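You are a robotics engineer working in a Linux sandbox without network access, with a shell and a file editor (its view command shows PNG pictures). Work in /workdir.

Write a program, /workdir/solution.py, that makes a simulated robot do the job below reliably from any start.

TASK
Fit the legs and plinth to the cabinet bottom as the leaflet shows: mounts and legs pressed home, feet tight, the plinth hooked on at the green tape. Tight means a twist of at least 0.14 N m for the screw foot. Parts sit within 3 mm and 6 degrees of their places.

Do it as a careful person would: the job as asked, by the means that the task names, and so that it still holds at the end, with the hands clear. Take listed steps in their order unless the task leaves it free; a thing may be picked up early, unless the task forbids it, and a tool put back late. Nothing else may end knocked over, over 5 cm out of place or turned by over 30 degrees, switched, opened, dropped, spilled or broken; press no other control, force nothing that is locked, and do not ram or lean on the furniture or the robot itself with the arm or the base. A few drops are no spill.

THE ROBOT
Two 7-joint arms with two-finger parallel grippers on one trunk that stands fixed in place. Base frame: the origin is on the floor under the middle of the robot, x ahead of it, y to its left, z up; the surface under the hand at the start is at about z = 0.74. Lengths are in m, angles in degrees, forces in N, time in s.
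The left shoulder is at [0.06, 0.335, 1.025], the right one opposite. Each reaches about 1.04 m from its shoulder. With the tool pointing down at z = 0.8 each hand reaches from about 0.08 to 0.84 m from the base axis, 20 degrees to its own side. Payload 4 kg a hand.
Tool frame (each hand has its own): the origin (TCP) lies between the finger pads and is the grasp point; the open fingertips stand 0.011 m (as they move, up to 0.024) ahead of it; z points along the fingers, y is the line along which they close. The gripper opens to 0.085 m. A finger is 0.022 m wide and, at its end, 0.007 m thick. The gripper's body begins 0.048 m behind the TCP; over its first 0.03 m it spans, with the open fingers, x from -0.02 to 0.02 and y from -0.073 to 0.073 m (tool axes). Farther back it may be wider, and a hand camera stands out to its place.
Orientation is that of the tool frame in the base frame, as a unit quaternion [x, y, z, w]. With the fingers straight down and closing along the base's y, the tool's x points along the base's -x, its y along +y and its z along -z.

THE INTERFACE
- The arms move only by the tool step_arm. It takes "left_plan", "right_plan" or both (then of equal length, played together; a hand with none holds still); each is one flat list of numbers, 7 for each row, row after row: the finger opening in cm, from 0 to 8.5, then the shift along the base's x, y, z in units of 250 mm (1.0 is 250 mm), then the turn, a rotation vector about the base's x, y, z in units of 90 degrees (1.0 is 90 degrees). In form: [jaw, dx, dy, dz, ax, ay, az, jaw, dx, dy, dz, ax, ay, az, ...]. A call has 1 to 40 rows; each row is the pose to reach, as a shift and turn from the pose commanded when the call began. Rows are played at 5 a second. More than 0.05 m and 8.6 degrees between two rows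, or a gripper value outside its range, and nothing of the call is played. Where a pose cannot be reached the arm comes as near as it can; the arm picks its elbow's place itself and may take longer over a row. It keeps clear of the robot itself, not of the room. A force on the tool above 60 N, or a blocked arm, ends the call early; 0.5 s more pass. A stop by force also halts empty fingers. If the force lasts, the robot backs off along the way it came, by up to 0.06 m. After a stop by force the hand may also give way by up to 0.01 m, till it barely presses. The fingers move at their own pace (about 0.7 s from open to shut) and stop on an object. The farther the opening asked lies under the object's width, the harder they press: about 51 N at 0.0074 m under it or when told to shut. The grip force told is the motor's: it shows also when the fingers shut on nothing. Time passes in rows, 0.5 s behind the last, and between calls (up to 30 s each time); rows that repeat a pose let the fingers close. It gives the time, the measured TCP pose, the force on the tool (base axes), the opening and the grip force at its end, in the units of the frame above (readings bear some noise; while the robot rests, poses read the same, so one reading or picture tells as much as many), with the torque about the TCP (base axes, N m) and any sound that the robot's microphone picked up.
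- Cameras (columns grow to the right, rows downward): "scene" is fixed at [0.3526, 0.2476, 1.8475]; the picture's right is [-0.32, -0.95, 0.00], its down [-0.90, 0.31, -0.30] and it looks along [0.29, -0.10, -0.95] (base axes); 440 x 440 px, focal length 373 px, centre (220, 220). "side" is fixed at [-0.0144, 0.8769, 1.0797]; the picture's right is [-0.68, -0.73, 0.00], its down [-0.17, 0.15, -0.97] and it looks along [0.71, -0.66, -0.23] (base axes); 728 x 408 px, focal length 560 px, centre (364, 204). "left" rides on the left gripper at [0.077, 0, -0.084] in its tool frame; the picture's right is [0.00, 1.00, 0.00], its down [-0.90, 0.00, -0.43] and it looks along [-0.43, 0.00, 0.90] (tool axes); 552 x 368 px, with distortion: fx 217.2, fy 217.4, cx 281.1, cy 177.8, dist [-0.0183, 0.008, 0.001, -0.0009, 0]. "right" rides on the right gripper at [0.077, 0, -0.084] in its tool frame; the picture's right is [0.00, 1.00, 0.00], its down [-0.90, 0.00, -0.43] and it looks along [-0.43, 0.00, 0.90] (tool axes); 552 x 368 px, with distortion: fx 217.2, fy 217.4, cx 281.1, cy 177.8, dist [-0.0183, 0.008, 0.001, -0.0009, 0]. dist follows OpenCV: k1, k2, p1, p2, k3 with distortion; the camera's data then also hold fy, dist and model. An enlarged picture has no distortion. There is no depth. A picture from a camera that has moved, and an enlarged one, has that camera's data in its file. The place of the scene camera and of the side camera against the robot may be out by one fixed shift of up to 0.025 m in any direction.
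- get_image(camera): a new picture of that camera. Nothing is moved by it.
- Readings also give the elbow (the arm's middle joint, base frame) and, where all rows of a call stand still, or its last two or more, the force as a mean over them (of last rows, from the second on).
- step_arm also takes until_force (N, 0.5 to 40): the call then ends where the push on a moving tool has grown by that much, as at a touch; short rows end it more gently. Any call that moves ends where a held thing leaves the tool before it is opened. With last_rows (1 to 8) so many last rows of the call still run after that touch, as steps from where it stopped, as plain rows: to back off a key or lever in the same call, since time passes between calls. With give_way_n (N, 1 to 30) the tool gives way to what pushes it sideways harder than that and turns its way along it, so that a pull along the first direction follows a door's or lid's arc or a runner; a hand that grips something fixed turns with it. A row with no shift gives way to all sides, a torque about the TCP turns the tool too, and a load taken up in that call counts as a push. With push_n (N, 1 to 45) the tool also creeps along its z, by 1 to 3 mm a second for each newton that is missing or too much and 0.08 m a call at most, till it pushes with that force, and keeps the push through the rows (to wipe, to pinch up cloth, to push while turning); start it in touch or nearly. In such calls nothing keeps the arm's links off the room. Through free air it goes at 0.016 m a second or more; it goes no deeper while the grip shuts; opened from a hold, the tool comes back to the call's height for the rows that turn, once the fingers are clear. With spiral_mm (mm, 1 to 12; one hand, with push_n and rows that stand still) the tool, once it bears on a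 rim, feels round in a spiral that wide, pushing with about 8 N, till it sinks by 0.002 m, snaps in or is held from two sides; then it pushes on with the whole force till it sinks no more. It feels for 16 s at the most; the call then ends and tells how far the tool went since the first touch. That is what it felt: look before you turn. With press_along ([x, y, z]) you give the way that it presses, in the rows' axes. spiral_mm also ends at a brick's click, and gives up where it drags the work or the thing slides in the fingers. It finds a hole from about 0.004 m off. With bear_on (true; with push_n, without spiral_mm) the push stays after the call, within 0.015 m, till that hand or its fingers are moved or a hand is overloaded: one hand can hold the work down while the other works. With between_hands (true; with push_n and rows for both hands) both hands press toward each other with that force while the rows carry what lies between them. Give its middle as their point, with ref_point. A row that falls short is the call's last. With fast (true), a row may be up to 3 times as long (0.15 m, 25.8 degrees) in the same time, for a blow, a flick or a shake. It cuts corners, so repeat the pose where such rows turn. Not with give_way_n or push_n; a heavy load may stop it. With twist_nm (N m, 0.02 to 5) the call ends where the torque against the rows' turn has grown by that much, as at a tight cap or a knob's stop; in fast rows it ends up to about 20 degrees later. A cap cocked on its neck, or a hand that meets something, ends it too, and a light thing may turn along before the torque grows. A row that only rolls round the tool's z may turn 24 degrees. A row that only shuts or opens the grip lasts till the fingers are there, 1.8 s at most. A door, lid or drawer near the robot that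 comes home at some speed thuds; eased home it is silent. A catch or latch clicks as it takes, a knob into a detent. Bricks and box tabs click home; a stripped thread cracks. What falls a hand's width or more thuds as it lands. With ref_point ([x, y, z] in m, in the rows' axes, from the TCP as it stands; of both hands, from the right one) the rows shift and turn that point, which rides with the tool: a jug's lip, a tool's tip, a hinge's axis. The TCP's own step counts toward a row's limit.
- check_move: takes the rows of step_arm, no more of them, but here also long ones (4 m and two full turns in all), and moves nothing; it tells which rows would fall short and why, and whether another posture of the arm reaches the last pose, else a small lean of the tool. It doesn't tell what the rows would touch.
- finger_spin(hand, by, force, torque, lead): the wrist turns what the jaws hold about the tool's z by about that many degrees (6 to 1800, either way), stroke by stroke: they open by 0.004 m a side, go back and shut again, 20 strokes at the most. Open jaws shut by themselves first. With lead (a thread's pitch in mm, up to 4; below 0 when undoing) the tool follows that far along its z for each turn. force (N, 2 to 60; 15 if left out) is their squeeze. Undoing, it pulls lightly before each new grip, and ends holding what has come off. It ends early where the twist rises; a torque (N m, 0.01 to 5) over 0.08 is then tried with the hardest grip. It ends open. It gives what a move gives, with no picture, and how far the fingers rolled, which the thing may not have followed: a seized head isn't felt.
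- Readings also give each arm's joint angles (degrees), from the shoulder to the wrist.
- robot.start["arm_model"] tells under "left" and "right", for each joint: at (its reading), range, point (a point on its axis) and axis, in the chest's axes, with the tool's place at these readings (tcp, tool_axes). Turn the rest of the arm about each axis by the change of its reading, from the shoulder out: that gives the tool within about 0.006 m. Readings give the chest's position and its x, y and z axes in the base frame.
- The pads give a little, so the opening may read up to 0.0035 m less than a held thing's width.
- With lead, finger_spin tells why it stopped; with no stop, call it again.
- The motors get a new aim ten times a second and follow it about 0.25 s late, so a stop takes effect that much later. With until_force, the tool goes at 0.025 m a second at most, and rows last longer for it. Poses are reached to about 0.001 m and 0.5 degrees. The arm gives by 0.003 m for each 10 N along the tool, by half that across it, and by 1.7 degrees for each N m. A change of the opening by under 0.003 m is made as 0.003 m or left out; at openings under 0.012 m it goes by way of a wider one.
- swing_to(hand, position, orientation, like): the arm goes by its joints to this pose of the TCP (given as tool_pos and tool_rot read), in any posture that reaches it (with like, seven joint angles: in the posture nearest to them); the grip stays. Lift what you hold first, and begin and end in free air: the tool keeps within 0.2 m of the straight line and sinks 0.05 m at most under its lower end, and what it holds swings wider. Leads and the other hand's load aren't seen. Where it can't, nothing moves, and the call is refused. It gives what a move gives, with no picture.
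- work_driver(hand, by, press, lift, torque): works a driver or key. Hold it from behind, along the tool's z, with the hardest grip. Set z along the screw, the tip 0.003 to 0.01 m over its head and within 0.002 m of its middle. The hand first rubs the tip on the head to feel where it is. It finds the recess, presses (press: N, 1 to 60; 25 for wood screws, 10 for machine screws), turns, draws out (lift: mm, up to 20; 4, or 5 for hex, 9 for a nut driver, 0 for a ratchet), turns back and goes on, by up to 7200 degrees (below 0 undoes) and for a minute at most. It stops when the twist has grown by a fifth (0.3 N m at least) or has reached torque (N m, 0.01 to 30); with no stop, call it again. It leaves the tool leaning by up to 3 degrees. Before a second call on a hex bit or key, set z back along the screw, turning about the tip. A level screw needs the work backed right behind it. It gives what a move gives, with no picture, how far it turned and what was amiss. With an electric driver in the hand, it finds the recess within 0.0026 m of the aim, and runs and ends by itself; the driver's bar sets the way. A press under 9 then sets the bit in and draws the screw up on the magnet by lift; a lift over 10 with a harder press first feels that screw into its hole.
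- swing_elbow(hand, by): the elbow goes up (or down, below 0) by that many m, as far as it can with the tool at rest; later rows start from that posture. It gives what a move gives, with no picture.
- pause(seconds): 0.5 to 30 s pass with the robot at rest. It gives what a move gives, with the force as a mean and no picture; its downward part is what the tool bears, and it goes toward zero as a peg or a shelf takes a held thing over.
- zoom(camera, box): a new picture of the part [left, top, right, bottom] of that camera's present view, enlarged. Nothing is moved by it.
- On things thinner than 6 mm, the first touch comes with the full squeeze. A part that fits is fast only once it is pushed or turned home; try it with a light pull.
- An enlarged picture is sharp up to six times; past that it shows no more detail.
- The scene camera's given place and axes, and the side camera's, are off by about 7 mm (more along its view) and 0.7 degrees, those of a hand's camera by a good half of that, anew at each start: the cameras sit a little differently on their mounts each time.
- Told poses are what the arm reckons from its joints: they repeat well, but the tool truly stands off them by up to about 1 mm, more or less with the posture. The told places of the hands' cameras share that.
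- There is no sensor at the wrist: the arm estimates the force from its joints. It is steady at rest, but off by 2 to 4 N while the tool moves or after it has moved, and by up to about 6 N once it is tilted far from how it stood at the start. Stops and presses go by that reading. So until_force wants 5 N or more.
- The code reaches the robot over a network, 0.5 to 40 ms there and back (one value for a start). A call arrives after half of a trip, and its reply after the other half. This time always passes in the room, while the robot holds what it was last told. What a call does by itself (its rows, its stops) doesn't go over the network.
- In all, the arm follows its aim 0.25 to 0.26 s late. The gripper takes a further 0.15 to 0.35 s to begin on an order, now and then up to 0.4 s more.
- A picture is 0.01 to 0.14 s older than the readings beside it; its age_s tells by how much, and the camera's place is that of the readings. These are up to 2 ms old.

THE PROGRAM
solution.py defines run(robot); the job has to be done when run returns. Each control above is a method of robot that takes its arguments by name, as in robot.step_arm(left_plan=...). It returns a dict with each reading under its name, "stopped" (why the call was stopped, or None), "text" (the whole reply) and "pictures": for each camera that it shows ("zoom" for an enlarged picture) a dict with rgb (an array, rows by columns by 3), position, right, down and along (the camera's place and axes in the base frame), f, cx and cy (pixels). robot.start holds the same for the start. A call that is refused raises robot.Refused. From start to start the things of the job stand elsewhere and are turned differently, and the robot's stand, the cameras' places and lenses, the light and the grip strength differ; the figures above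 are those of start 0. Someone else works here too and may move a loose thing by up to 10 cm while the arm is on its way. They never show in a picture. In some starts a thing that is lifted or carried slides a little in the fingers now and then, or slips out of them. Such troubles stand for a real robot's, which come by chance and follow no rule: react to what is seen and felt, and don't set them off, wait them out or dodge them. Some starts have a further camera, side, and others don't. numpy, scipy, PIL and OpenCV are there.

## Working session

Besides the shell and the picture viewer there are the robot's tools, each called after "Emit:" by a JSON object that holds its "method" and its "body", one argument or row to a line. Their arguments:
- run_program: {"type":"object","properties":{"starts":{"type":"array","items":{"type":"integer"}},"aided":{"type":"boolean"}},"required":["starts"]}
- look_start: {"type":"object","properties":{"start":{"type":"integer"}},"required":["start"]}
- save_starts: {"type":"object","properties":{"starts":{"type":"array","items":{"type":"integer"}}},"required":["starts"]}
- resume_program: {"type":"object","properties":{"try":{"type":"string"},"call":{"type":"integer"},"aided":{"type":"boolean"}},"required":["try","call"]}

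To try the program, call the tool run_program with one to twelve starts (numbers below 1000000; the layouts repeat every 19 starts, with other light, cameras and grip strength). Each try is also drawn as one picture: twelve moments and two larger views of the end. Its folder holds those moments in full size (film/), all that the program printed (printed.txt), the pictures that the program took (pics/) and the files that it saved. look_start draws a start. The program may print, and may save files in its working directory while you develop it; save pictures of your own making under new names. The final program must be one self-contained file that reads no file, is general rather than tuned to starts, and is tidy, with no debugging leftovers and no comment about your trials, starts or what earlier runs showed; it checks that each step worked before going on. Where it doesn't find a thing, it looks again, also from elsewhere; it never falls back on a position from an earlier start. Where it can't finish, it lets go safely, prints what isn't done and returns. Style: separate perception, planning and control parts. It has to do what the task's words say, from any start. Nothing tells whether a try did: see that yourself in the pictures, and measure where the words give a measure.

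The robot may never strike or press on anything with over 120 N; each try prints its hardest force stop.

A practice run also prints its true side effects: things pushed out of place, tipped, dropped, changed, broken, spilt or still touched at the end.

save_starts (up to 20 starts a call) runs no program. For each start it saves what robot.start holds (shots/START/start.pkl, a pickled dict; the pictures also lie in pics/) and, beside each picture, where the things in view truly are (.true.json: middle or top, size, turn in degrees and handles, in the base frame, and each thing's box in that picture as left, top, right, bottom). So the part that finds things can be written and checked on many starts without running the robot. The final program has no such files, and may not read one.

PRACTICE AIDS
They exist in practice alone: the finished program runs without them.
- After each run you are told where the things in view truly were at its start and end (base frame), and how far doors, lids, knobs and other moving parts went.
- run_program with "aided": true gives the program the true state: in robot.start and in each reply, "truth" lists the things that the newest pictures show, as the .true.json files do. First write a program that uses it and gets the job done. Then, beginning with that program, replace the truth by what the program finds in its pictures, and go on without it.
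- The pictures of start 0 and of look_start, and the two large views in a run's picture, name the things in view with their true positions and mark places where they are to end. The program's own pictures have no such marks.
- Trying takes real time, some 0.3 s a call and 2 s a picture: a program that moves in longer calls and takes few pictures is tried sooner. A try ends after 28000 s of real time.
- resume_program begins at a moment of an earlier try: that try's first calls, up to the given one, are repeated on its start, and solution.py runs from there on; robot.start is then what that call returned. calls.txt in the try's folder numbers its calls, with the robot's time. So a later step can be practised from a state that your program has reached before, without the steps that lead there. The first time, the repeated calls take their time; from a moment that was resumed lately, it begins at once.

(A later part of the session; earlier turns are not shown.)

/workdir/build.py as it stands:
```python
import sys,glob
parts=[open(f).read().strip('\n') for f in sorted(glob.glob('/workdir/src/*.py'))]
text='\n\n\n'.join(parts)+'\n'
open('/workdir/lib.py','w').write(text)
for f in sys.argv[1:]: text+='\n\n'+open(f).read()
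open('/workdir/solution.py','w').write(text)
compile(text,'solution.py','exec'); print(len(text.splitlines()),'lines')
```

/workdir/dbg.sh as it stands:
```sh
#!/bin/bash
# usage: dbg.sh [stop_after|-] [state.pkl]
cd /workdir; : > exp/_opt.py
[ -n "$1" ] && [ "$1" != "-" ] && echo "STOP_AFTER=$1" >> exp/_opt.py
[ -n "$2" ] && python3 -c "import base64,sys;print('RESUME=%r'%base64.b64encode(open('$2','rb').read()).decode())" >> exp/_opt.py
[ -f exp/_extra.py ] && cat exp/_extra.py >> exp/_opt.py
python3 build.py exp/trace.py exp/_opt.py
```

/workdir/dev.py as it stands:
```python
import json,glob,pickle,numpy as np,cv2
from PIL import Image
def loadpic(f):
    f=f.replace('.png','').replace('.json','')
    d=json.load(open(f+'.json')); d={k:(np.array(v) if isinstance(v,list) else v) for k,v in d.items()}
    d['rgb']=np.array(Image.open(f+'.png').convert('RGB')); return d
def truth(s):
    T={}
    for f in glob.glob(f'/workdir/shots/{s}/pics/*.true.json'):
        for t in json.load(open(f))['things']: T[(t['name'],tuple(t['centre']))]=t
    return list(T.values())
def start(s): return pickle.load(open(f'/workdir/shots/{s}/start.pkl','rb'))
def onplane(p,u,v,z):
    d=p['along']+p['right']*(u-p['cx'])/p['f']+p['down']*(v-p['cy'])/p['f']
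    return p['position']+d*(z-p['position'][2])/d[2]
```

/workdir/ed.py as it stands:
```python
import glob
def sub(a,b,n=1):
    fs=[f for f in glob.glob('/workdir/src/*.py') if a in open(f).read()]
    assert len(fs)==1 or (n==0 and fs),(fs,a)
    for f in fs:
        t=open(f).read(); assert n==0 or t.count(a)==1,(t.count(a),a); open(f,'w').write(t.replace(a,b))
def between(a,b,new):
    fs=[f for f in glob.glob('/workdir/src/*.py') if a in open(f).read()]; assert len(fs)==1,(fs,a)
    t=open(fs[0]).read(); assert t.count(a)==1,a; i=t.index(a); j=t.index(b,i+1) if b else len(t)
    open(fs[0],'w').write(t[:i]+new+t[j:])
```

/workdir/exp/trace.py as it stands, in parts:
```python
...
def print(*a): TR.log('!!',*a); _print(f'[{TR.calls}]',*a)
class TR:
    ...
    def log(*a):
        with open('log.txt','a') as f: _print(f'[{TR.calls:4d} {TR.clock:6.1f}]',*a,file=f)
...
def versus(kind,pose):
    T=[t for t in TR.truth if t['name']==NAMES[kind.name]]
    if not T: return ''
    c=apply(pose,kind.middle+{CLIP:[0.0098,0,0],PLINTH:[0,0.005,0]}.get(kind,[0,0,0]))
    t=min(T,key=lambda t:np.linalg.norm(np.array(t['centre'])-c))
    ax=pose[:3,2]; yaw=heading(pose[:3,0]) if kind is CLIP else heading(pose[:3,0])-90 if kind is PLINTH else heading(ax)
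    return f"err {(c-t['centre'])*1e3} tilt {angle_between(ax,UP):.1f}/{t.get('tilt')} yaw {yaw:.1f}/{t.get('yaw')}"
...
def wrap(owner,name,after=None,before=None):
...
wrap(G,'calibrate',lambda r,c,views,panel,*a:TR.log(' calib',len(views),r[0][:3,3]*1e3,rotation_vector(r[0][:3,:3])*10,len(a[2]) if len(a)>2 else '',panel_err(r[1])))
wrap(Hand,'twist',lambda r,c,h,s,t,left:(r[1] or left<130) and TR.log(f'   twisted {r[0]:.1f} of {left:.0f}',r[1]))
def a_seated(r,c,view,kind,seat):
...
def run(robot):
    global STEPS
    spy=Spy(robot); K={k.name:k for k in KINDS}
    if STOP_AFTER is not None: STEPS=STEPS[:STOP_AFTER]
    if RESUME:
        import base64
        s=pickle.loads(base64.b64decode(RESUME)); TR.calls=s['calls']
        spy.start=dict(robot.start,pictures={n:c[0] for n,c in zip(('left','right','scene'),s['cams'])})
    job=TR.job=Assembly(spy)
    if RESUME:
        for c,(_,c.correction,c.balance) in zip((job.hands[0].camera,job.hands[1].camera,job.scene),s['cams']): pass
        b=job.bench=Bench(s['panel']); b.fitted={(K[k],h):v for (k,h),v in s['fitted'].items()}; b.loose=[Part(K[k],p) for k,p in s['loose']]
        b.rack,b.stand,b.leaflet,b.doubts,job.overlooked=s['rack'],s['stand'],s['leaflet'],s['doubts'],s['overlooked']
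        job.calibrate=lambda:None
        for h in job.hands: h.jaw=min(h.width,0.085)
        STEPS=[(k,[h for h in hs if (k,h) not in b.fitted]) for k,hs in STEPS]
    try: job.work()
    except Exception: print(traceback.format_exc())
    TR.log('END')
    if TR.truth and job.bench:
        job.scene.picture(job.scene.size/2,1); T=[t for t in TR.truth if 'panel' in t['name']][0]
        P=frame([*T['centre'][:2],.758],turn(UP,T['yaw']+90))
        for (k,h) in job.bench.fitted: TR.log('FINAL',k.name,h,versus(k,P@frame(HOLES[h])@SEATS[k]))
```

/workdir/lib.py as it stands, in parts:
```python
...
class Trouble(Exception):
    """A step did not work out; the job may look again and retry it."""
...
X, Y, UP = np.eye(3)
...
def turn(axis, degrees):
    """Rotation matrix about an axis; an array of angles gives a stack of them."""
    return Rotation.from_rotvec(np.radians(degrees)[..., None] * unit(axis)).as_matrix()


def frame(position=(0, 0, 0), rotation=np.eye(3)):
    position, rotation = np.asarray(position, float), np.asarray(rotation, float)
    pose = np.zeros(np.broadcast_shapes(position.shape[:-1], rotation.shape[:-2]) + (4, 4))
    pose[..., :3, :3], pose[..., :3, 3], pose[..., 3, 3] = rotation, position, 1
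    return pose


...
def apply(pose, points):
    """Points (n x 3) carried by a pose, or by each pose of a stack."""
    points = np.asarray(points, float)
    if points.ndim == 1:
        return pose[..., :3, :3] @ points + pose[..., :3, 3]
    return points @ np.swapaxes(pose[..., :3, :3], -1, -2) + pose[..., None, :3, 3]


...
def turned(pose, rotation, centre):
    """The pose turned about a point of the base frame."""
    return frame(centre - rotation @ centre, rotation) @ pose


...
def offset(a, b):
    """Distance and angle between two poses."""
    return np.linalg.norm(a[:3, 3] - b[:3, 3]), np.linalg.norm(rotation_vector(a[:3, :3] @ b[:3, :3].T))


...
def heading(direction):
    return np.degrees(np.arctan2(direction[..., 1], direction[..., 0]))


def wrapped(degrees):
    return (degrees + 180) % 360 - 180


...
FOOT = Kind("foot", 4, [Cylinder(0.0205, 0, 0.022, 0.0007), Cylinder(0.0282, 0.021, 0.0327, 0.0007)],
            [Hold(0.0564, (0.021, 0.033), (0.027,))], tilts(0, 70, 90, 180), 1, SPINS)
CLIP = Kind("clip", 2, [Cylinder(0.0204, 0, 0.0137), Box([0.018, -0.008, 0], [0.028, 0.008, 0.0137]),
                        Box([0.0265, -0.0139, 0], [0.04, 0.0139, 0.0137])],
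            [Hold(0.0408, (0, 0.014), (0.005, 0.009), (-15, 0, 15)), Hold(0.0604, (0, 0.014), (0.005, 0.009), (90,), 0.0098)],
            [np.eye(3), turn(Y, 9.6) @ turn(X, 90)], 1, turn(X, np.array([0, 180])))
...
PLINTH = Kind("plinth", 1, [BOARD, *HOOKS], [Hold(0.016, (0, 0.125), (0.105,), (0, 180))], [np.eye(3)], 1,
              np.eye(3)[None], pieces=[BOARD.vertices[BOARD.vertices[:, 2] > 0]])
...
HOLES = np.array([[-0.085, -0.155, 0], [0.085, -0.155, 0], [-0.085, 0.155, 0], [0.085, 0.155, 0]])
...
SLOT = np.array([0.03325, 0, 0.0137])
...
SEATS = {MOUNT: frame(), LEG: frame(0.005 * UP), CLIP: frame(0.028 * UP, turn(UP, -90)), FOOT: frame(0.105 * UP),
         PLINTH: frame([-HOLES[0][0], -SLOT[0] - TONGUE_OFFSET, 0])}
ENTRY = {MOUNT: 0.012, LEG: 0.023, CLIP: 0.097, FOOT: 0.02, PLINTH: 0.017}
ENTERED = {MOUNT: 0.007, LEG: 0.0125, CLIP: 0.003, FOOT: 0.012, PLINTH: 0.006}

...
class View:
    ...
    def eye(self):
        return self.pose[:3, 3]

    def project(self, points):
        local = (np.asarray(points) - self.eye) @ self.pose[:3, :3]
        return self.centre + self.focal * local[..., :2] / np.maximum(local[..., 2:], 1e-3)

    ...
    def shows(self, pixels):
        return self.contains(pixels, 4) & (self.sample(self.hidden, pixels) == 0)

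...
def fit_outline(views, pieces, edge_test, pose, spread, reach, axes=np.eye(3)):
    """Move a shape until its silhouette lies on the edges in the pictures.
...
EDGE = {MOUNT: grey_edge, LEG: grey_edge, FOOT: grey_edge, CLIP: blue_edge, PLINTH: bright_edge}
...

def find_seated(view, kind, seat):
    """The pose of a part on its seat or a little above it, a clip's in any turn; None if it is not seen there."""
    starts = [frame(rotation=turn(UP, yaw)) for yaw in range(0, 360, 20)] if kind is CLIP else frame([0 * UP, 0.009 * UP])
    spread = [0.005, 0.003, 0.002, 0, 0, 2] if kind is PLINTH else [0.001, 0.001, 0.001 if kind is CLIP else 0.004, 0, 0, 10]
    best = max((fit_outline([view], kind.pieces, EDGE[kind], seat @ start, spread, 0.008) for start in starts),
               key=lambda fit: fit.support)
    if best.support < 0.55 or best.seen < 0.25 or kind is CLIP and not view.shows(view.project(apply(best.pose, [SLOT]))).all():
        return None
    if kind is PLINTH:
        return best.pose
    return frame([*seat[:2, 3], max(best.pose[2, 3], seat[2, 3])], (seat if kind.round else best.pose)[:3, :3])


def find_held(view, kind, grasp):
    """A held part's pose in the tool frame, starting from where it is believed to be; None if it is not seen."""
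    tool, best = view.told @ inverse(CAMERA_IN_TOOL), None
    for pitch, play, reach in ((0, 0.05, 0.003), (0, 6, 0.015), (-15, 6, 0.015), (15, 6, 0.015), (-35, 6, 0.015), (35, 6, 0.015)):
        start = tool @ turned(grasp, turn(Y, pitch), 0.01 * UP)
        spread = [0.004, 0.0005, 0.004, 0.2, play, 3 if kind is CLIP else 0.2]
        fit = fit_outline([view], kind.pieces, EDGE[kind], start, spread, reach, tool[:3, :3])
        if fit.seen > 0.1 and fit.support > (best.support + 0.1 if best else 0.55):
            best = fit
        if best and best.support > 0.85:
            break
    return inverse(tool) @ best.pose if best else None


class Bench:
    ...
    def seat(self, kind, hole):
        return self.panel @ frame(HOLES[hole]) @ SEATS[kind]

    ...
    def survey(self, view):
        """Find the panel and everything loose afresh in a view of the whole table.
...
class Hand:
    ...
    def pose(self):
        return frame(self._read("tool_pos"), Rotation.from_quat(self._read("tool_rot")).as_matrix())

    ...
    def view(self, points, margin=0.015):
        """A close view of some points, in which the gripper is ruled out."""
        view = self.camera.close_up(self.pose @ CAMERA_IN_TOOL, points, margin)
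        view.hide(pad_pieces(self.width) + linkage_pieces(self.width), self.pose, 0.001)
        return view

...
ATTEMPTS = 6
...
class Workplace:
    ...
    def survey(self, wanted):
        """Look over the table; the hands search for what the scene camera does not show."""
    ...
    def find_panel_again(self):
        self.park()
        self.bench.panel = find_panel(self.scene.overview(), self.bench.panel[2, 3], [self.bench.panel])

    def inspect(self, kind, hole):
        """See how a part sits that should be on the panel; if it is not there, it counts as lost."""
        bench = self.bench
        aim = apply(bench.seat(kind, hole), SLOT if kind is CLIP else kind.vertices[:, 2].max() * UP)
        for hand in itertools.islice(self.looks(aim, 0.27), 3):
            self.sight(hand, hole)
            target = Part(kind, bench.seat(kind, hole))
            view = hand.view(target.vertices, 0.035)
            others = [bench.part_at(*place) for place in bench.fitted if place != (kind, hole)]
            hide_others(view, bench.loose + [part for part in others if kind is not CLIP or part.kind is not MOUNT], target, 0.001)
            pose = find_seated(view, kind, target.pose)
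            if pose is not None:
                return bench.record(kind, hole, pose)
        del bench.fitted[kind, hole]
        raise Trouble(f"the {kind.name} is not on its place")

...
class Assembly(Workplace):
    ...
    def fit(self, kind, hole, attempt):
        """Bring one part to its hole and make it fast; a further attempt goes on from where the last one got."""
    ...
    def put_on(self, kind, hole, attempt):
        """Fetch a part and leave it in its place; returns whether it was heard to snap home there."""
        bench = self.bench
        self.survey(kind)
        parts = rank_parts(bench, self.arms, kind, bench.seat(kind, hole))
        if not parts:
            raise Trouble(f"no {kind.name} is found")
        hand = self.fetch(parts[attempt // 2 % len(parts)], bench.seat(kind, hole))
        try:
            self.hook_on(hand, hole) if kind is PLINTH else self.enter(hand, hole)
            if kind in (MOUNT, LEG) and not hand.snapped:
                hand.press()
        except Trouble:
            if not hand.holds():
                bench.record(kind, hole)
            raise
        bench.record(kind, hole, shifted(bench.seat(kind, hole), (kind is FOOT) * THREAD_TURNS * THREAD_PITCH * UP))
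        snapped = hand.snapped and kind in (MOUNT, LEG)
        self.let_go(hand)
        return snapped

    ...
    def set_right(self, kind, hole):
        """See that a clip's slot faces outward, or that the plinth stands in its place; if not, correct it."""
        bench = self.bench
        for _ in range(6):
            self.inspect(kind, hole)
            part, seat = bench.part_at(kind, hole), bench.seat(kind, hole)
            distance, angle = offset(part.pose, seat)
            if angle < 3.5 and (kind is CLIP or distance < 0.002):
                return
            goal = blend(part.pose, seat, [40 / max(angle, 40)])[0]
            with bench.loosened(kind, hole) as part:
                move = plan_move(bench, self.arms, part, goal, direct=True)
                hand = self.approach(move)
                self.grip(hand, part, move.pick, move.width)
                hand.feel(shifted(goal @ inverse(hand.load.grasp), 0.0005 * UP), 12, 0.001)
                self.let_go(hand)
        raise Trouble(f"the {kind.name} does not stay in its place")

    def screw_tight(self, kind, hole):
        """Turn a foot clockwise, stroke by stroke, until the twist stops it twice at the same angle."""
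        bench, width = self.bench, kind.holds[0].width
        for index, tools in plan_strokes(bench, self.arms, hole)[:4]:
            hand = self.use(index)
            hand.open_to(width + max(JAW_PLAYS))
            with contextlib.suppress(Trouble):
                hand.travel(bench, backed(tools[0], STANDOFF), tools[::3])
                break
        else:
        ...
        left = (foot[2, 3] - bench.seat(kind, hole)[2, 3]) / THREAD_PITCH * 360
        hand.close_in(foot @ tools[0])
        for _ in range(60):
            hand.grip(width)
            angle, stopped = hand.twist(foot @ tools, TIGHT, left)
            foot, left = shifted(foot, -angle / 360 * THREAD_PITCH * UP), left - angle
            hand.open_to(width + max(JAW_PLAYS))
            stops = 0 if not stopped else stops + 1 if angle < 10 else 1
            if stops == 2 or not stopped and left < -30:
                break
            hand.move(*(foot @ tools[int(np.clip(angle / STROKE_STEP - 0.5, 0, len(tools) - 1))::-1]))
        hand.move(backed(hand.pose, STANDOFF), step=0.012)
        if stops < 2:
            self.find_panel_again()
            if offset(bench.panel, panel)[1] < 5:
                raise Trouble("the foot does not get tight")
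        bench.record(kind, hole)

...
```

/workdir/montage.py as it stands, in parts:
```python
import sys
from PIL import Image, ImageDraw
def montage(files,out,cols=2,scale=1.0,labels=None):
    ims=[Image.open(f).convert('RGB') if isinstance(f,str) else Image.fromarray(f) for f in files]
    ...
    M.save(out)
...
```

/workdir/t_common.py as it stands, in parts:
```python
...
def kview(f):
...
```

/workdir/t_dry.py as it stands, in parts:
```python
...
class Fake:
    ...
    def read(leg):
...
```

```bash
cd /workdir && cat > e.py <<'EOF'
from ed import *
between('''def find_seated(view, kind, seat):''','''def find_held(''','''def find_seated(view, kind, seat):
    """The pose of a part on its seat or a little above it, a clip's in any turn; None if it is not seen there."""
    if kind is PLINTH:
        starts, spread = [np.eye(4)], [0.005, 0.003, 0.003, 0, 0, 2]
    elif kind is CLIP:
        starts, spread = frame(rotation=turn(UP, np.arange(0, 360, 20))), [0.001, 0.001, 0.001, 0, 0, 10]
    else:
        starts, spread = frame([0 * UP, 0.009 * UP]), [0.001, 0.001, 0.004, 0, 0, 0]
    best = max((fit_outline([view], kind.pieces, EDGE[kind], seat @ start, spread, 0.008) for start in starts),
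               key=lambda fit: fit.support)
    if best.support < 0.55 or best.seen < 0.25 or kind is CLIP and not view.shows(view.project(apply(best.pose, [SLOT]))).all():
        return None
    return frame([*(best.pose if kind is PLINTH else seat)[:2, 3], max(best.pose[2, 3], seat[2, 3])], best.pose[:3, :3])


''')
sub('''        del bench.fitted[kind, hole]
        raise Trouble(f"the {kind.name} is not on its place")''','''        if kind is not CLIP or (FOOT, hole) not in bench.fitted:
            del bench.fitted[kind, hole]
        raise Trouble(f"the {kind.name} is not seen on its place")''')
sub('''"""See how a part sits that should be on the panel; if it is not there, it counts as lost."""''','''"""See how a part sits that should be on the panel; if it is not seen and can have come off, it counts as lost."""''')
sub('''        self.survey(kind)
        parts =''','''        self.survey(kind)
        if kind is PLINTH and attempt < ATTEMPTS - 2:
            for place in [place for place in bench.fitted if place[0] is CLIP]:
                self.set_right(*place)
        parts =''')
sub('''            distance, angle = offset(part.pose, seat)
            if angle < 3.5 and (kind is CLIP or distance < 0.002):
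                return
''','''            shift, angle = (part.pose - seat)[:3, 3], offset(part.pose, seat)[1]
            if angle < 4.5 and np.hypot(*shift[:2]) < 0.002 and shift[2] < 0.004:
                return
''')
sub('''            if stops == 2 or not stopped and left < -30:
                break
''','''            tight = stops >= (2 if left < 60 else 4)
            if tight or not stopped and left < -30:
                break
''')
sub('''        if stops < 2:
            self.find_panel_again()''','''        if not tight:
            self.find_panel_again()''')
sub('''until the twist stops it twice at the same angle."""''','''until the twist stops it again and again at the same angle."""''')
sub("FOOT: 0.012, PLINTH: 0.006}","FOOT: 0.012, PLINTH: 0.005}")
EOF
python3 e.py && python3 - <<'EOF'
import re
t=open('/workdir/exp/trace.py').read()
t=t.replace('''wrap(Hand,'twist',lambda r,c,h,s,t,left:(r[1] or left<130) and TR.log(f'   twisted {r[0]:.1f} of {left:.0f}',r[1]))''','''def foot_yaw(h):
    T=[t for t in TR.truth if t['name']=='screw foot']; P=[t for t in TR.truth if t['name']=='cabinet leg']
    if not T: return None
    near=lambda T:min(T,key=lambda t:np.linalg.norm(np.array(t['centre'])[:2]-h.pose[:2,3]))
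    t=near(T); return t['yaw']-(near(P)['yaw'] if P else 0),t['centre'][2]
def a_twist(r,c,h,s,t,left):
    y=foot_yaw(h); txt=''
    if y and c:
        d=wrapped(c[0]-y[0]-r[0])+r[0]; TR.spun+=d; txt=f'true {d:.0f} total {TR.spun:.0f} z {y[1]}'
    if r[1] or left<130: TR.log(f'   twisted {r[0]:.1f} of {left:.0f}',r[1],txt)
wrap(Hand,'twist',a_twist,lambda h,*a:foot_yaw(h))
wrap(Assembly,'screw_tight',before=lambda *a:setattr(TR,'spun',0))''')
t=t[:t.index("        P=frame([*T['centre']")]+'''        P=frame([*T['centre'][:2],.758],turn(UP,T['yaw']+90))
        M=np.array([t['centre'] for t in TR.truth if t['name'] in('leg mount','cabinet leg')]).reshape(-1,3); H=apply(P,HOLES); num=den=0
        for m in M:
            i=np.linalg.norm((H-m)[:,:2],axis=1).argmin()
            if np.linalg.norm((H[i]-m)[:2])<.008: a=(H[i]-P[:3,3])[:2]; b=(m-P[:3,3])[:2]; num+=a[0]*b[1]-a[1]*b[0]; den+=a@b
        if den: P=turned(P,turn(UP,np.degrees(num/den)),P[:3,3])
        TR.log('FINAL panel',P[:3,3]*1e3,f'{heading(P[:3,0]):.2f}')
        for (k,h) in job.bench.fitted: TR.log('FINAL',k.name,h,versus(k,P@frame(HOLES[h])@SEATS[k]))
'''
open('/workdir/exp/trace.py','w').write(t)
EOF
./dbg.sh && python3 build.py && cat t_common.py | head -60; python3 -c "
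import pickle
d=pickle.load(open('runs/015_start3/k0860_seated.pkl','rb'))
for t in d['truth']: print({k:v for k,v in t.items() if k!='box'})
"
```

```text
2247 lines
2101 lines
from lib import *
from dev import *
from montage import montage
import time,sys,os
np.set_printoptions(precision=2,suppress=True,linewidth=200)
K={k.name:k for k in KINDS}
def draw(v,pieces,pose,im=None,col=(255,0,0),count=200):
    if im is None: im=np.clip(v.colours,0,255).astype(np.uint8).copy(); im[v.hidden>0,1]=np.maximum(im[v.hidden>0,1],70)
    for p in np.clip(v.project(apply(pose,outline(v,pieces,pose,count)[0])),-9,9999): cv2.circle(im,(int(round(p[0])),int(round(p[1]))),0,col,-1)
    return im
def kview(f):
    d=pickle.load(open(f,'rb')); v=View.__new__(View)
    v.colours=d['rgb'].astype(np.float32); v.height,v.width=v.colours.shape[:2]
    v.hidden=np.unpackbits(d['hidden'])[:v.height*v.width].reshape(v.height,v.width).copy()
    v.pose,v.told,v.focal,v.centre=d['pose'],d['told'],d['focal'],d['centre']
    return v,d
def bench_of(s):
    b=Bench(s['panel']); b.fitted={(K[k],h):v for (k,h),v in s['fitted'].items()}; b.loose=[Part(K[k],p) for k,p in s['loose']]
    b.rack,b.stand,b.leaflet=s['rack'],s['stand'],s.get('leaflet')
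    return b
{'name': 'cabinet bottom panel', 'centre': [0.648, 0.161, 0.749], 'size': [0.44, 0.264, 0.018], 'yaw': -85.0, 'tilt': 0, 'foot_top_z': [0.74, 0.758]}
{'name': 'plinth clip', 'centre': [0.748, 0.004, 0.793], 'size': [0.06, 0.04, 0.014], 'yaw': -83.0, 'tilt': 0, 'foot_top_z': [0.786, 0.8]}
{'name': 'plinth clip', 'centre': [0.578, -0.011, 0.793], 'size': [0.06, 0.04, 0.014], 'yaw': -82.0, 'tilt': 0, 'foot_top_z': [0.786, 0.8]}
{'name': 'plinth board', 'centre': [0.666, -0.037, 0.82], 'size': [0.026, 0.26, 0.125], 'yaw': -85.0, 'tilt': 0, 'foot_top_z': [0.758, 0.883]}
{'name': 'leg mount', 'centre': [0.72, 0.323, 0.766], 'size': [0.058, 0.058, 0.04], 'yaw': -85.0, 'tilt': 0, 'foot_top_z': [0.746, 0.786]}
{'name': 'cabinet leg', 'centre': [0.72, 0.323, 0.823], 'size': [0.032, 0.032, 0.12], 'yaw': 104.0, 'tilt': 0, 'foot_top_z': [0.763, 0.883]}
{'name': 'screw foot', 'centre': [0.72, 0.323, 0.88], 'size': [0.056, 0.056, 0.033], 'yaw': -36.0, 'tilt': 0, 'foot_top_z': [0.863, 0.896]}
{'name': 'leg mount', 'centre': [0.747, 0.014, 0.766], 'size': [0.058, 0.058, 0.04], 'yaw': -115.0, 'tilt': 0, 'foot_top_z': [0.746, 0.786]}
{'name': 'cabinet leg', 'centre': [0.747, 0.014, 0.823], 'size': [0.032, 0.032, 0.12], 'yaw': 61.0, 'tilt': 0, 'foot_top_z': [0.763, 0.883]}
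{'name': 'screw foot', 'centre': [0.747, 0.014, 0.88], 'size': [0.056, 0.056, 0.033], 'yaw': -27.0, 'tilt': 0, 'foot_top_z': [0.863, 0.896]}
{'name': 'leg mount', 'centre': [0.55, 0.308, 0.766], 'size': [0.058, 0.058, 0.04], 'yaw': -158.0, 'tilt': 0, 'foot_top_z': [0.746, 0.786]}
{'name': 'cabinet leg', 'centre': [0.577, -0.001, 0.823], 'size': [0.032, 0.032, 0.12], 'yaw': 50.0, 'tilt': 0, 'foot_top_z': [0.763, 0.883]}
{'name': 'screw foot', 'centre': [0.55, 0.308, 0.88], 'size': [0.056, 0.056, 0.033], 'yaw': 23.0, 'tilt': 0, 'foot_top_z': [0.863, 0.896]}
{'name': 'leg mount', 'centre': [0.577, -0.001, 0.766], 'size': [0.058, 0.058, 0.04], 'yaw': 32.0, 'tilt': 0, 'foot_top_z': [0.746, 0.786]}
{'name': 'cabinet leg', 'centre': [0.55, 0.308, 0.823], 'size': [0.032, 0.032, 0.12], 'yaw': 68.0, 'tilt': 0, 'foot_top_z': [0.763, 0.883]}
{'name': 'screw foot', 'centre': [0.577, -0.001, 0.88], 'size': [0.056, 0.056, 0.033], 'yaw': 144.0, 'tilt': 0, 'foot_top_z': [0.863, 0.896]}
```

```bash
cd /workdir && cat > t_dbg.py <<'EOF'
from t_common import *
import glob
for f in sorted(glob.glob('runs/015_*/k*_seated.pkl')):
    v,d=kview(f)
    if d['kind']!='plinth': continue
    r=find_seated(v,PLINTH,d['believed'])
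    t=[t for t in d['truth'] if t['name']=='plinth board'][0]
    print(f,None if r is None else ((r-d['believed'])[:3,3]*1e3,(apply(r,PLINTH.middle+[0,.005,0])-t['centre'])*1e3))
EOF
python3 t_dbg.py
```

```text
runs/015_start13/k1009_seated.pkl (array([ 1.33, -0.9 ,  0.73]), array([ 0.5 , -0.27,  0.7 ]))
runs/015_start16/k0858_seated.pkl (array([-0.95,  0.21,  1.29]), array([-0.78, -0.3 ,  1.62]))
runs/015_start3/k0860_seated.pkl (array([0.85, 0.56, 0.  ]), array([ 0.24, -1.31,  0.9 ]))
runs/015_start5/k0911_seated.pkl (array([-2.11,  0.04,  0.  ]), array([-0.95, -0.86,  0.84]))
runs/015_start5/k0925_seated.pkl (array([0.08, 0.12, 0.26]), array([-0.33, -0.74,  1.11]))
runs/015_start6/k0792_seated.pkl (array([-0.63, -1.61,  0.  ]), array([-0.28, -0.15,  0.11]))
runs/015_start6/k0807_seated.pkl (array([ 1.87, -1.25,  0.  ]), array([-0.05, -0.23,  0.11]))
runs/015_start6/k0821_seated.pkl (array([ 2.75, -0.98,  0.  ]), array([ 0.08, -0.67,  0.11]))
runs/015_start6/k0835_seated.pkl (array([ 3.45, -1.67,  0.02]), array([-0.21, -0.12,  0.14]))
runs/015_start6/k0849_seated.pkl (array([-0.55,  0.08,  0.  ]), array([-0.06, -0.43,  0.11]))
runs/015_start6/k0864_seated.pkl (array([ 1.14, -0.34,  0.  ]), array([-0.29, -0.03,  0.11]))
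```

```bash
cd /workdir && ./dbg.sh
```

```text
2247 lines
```

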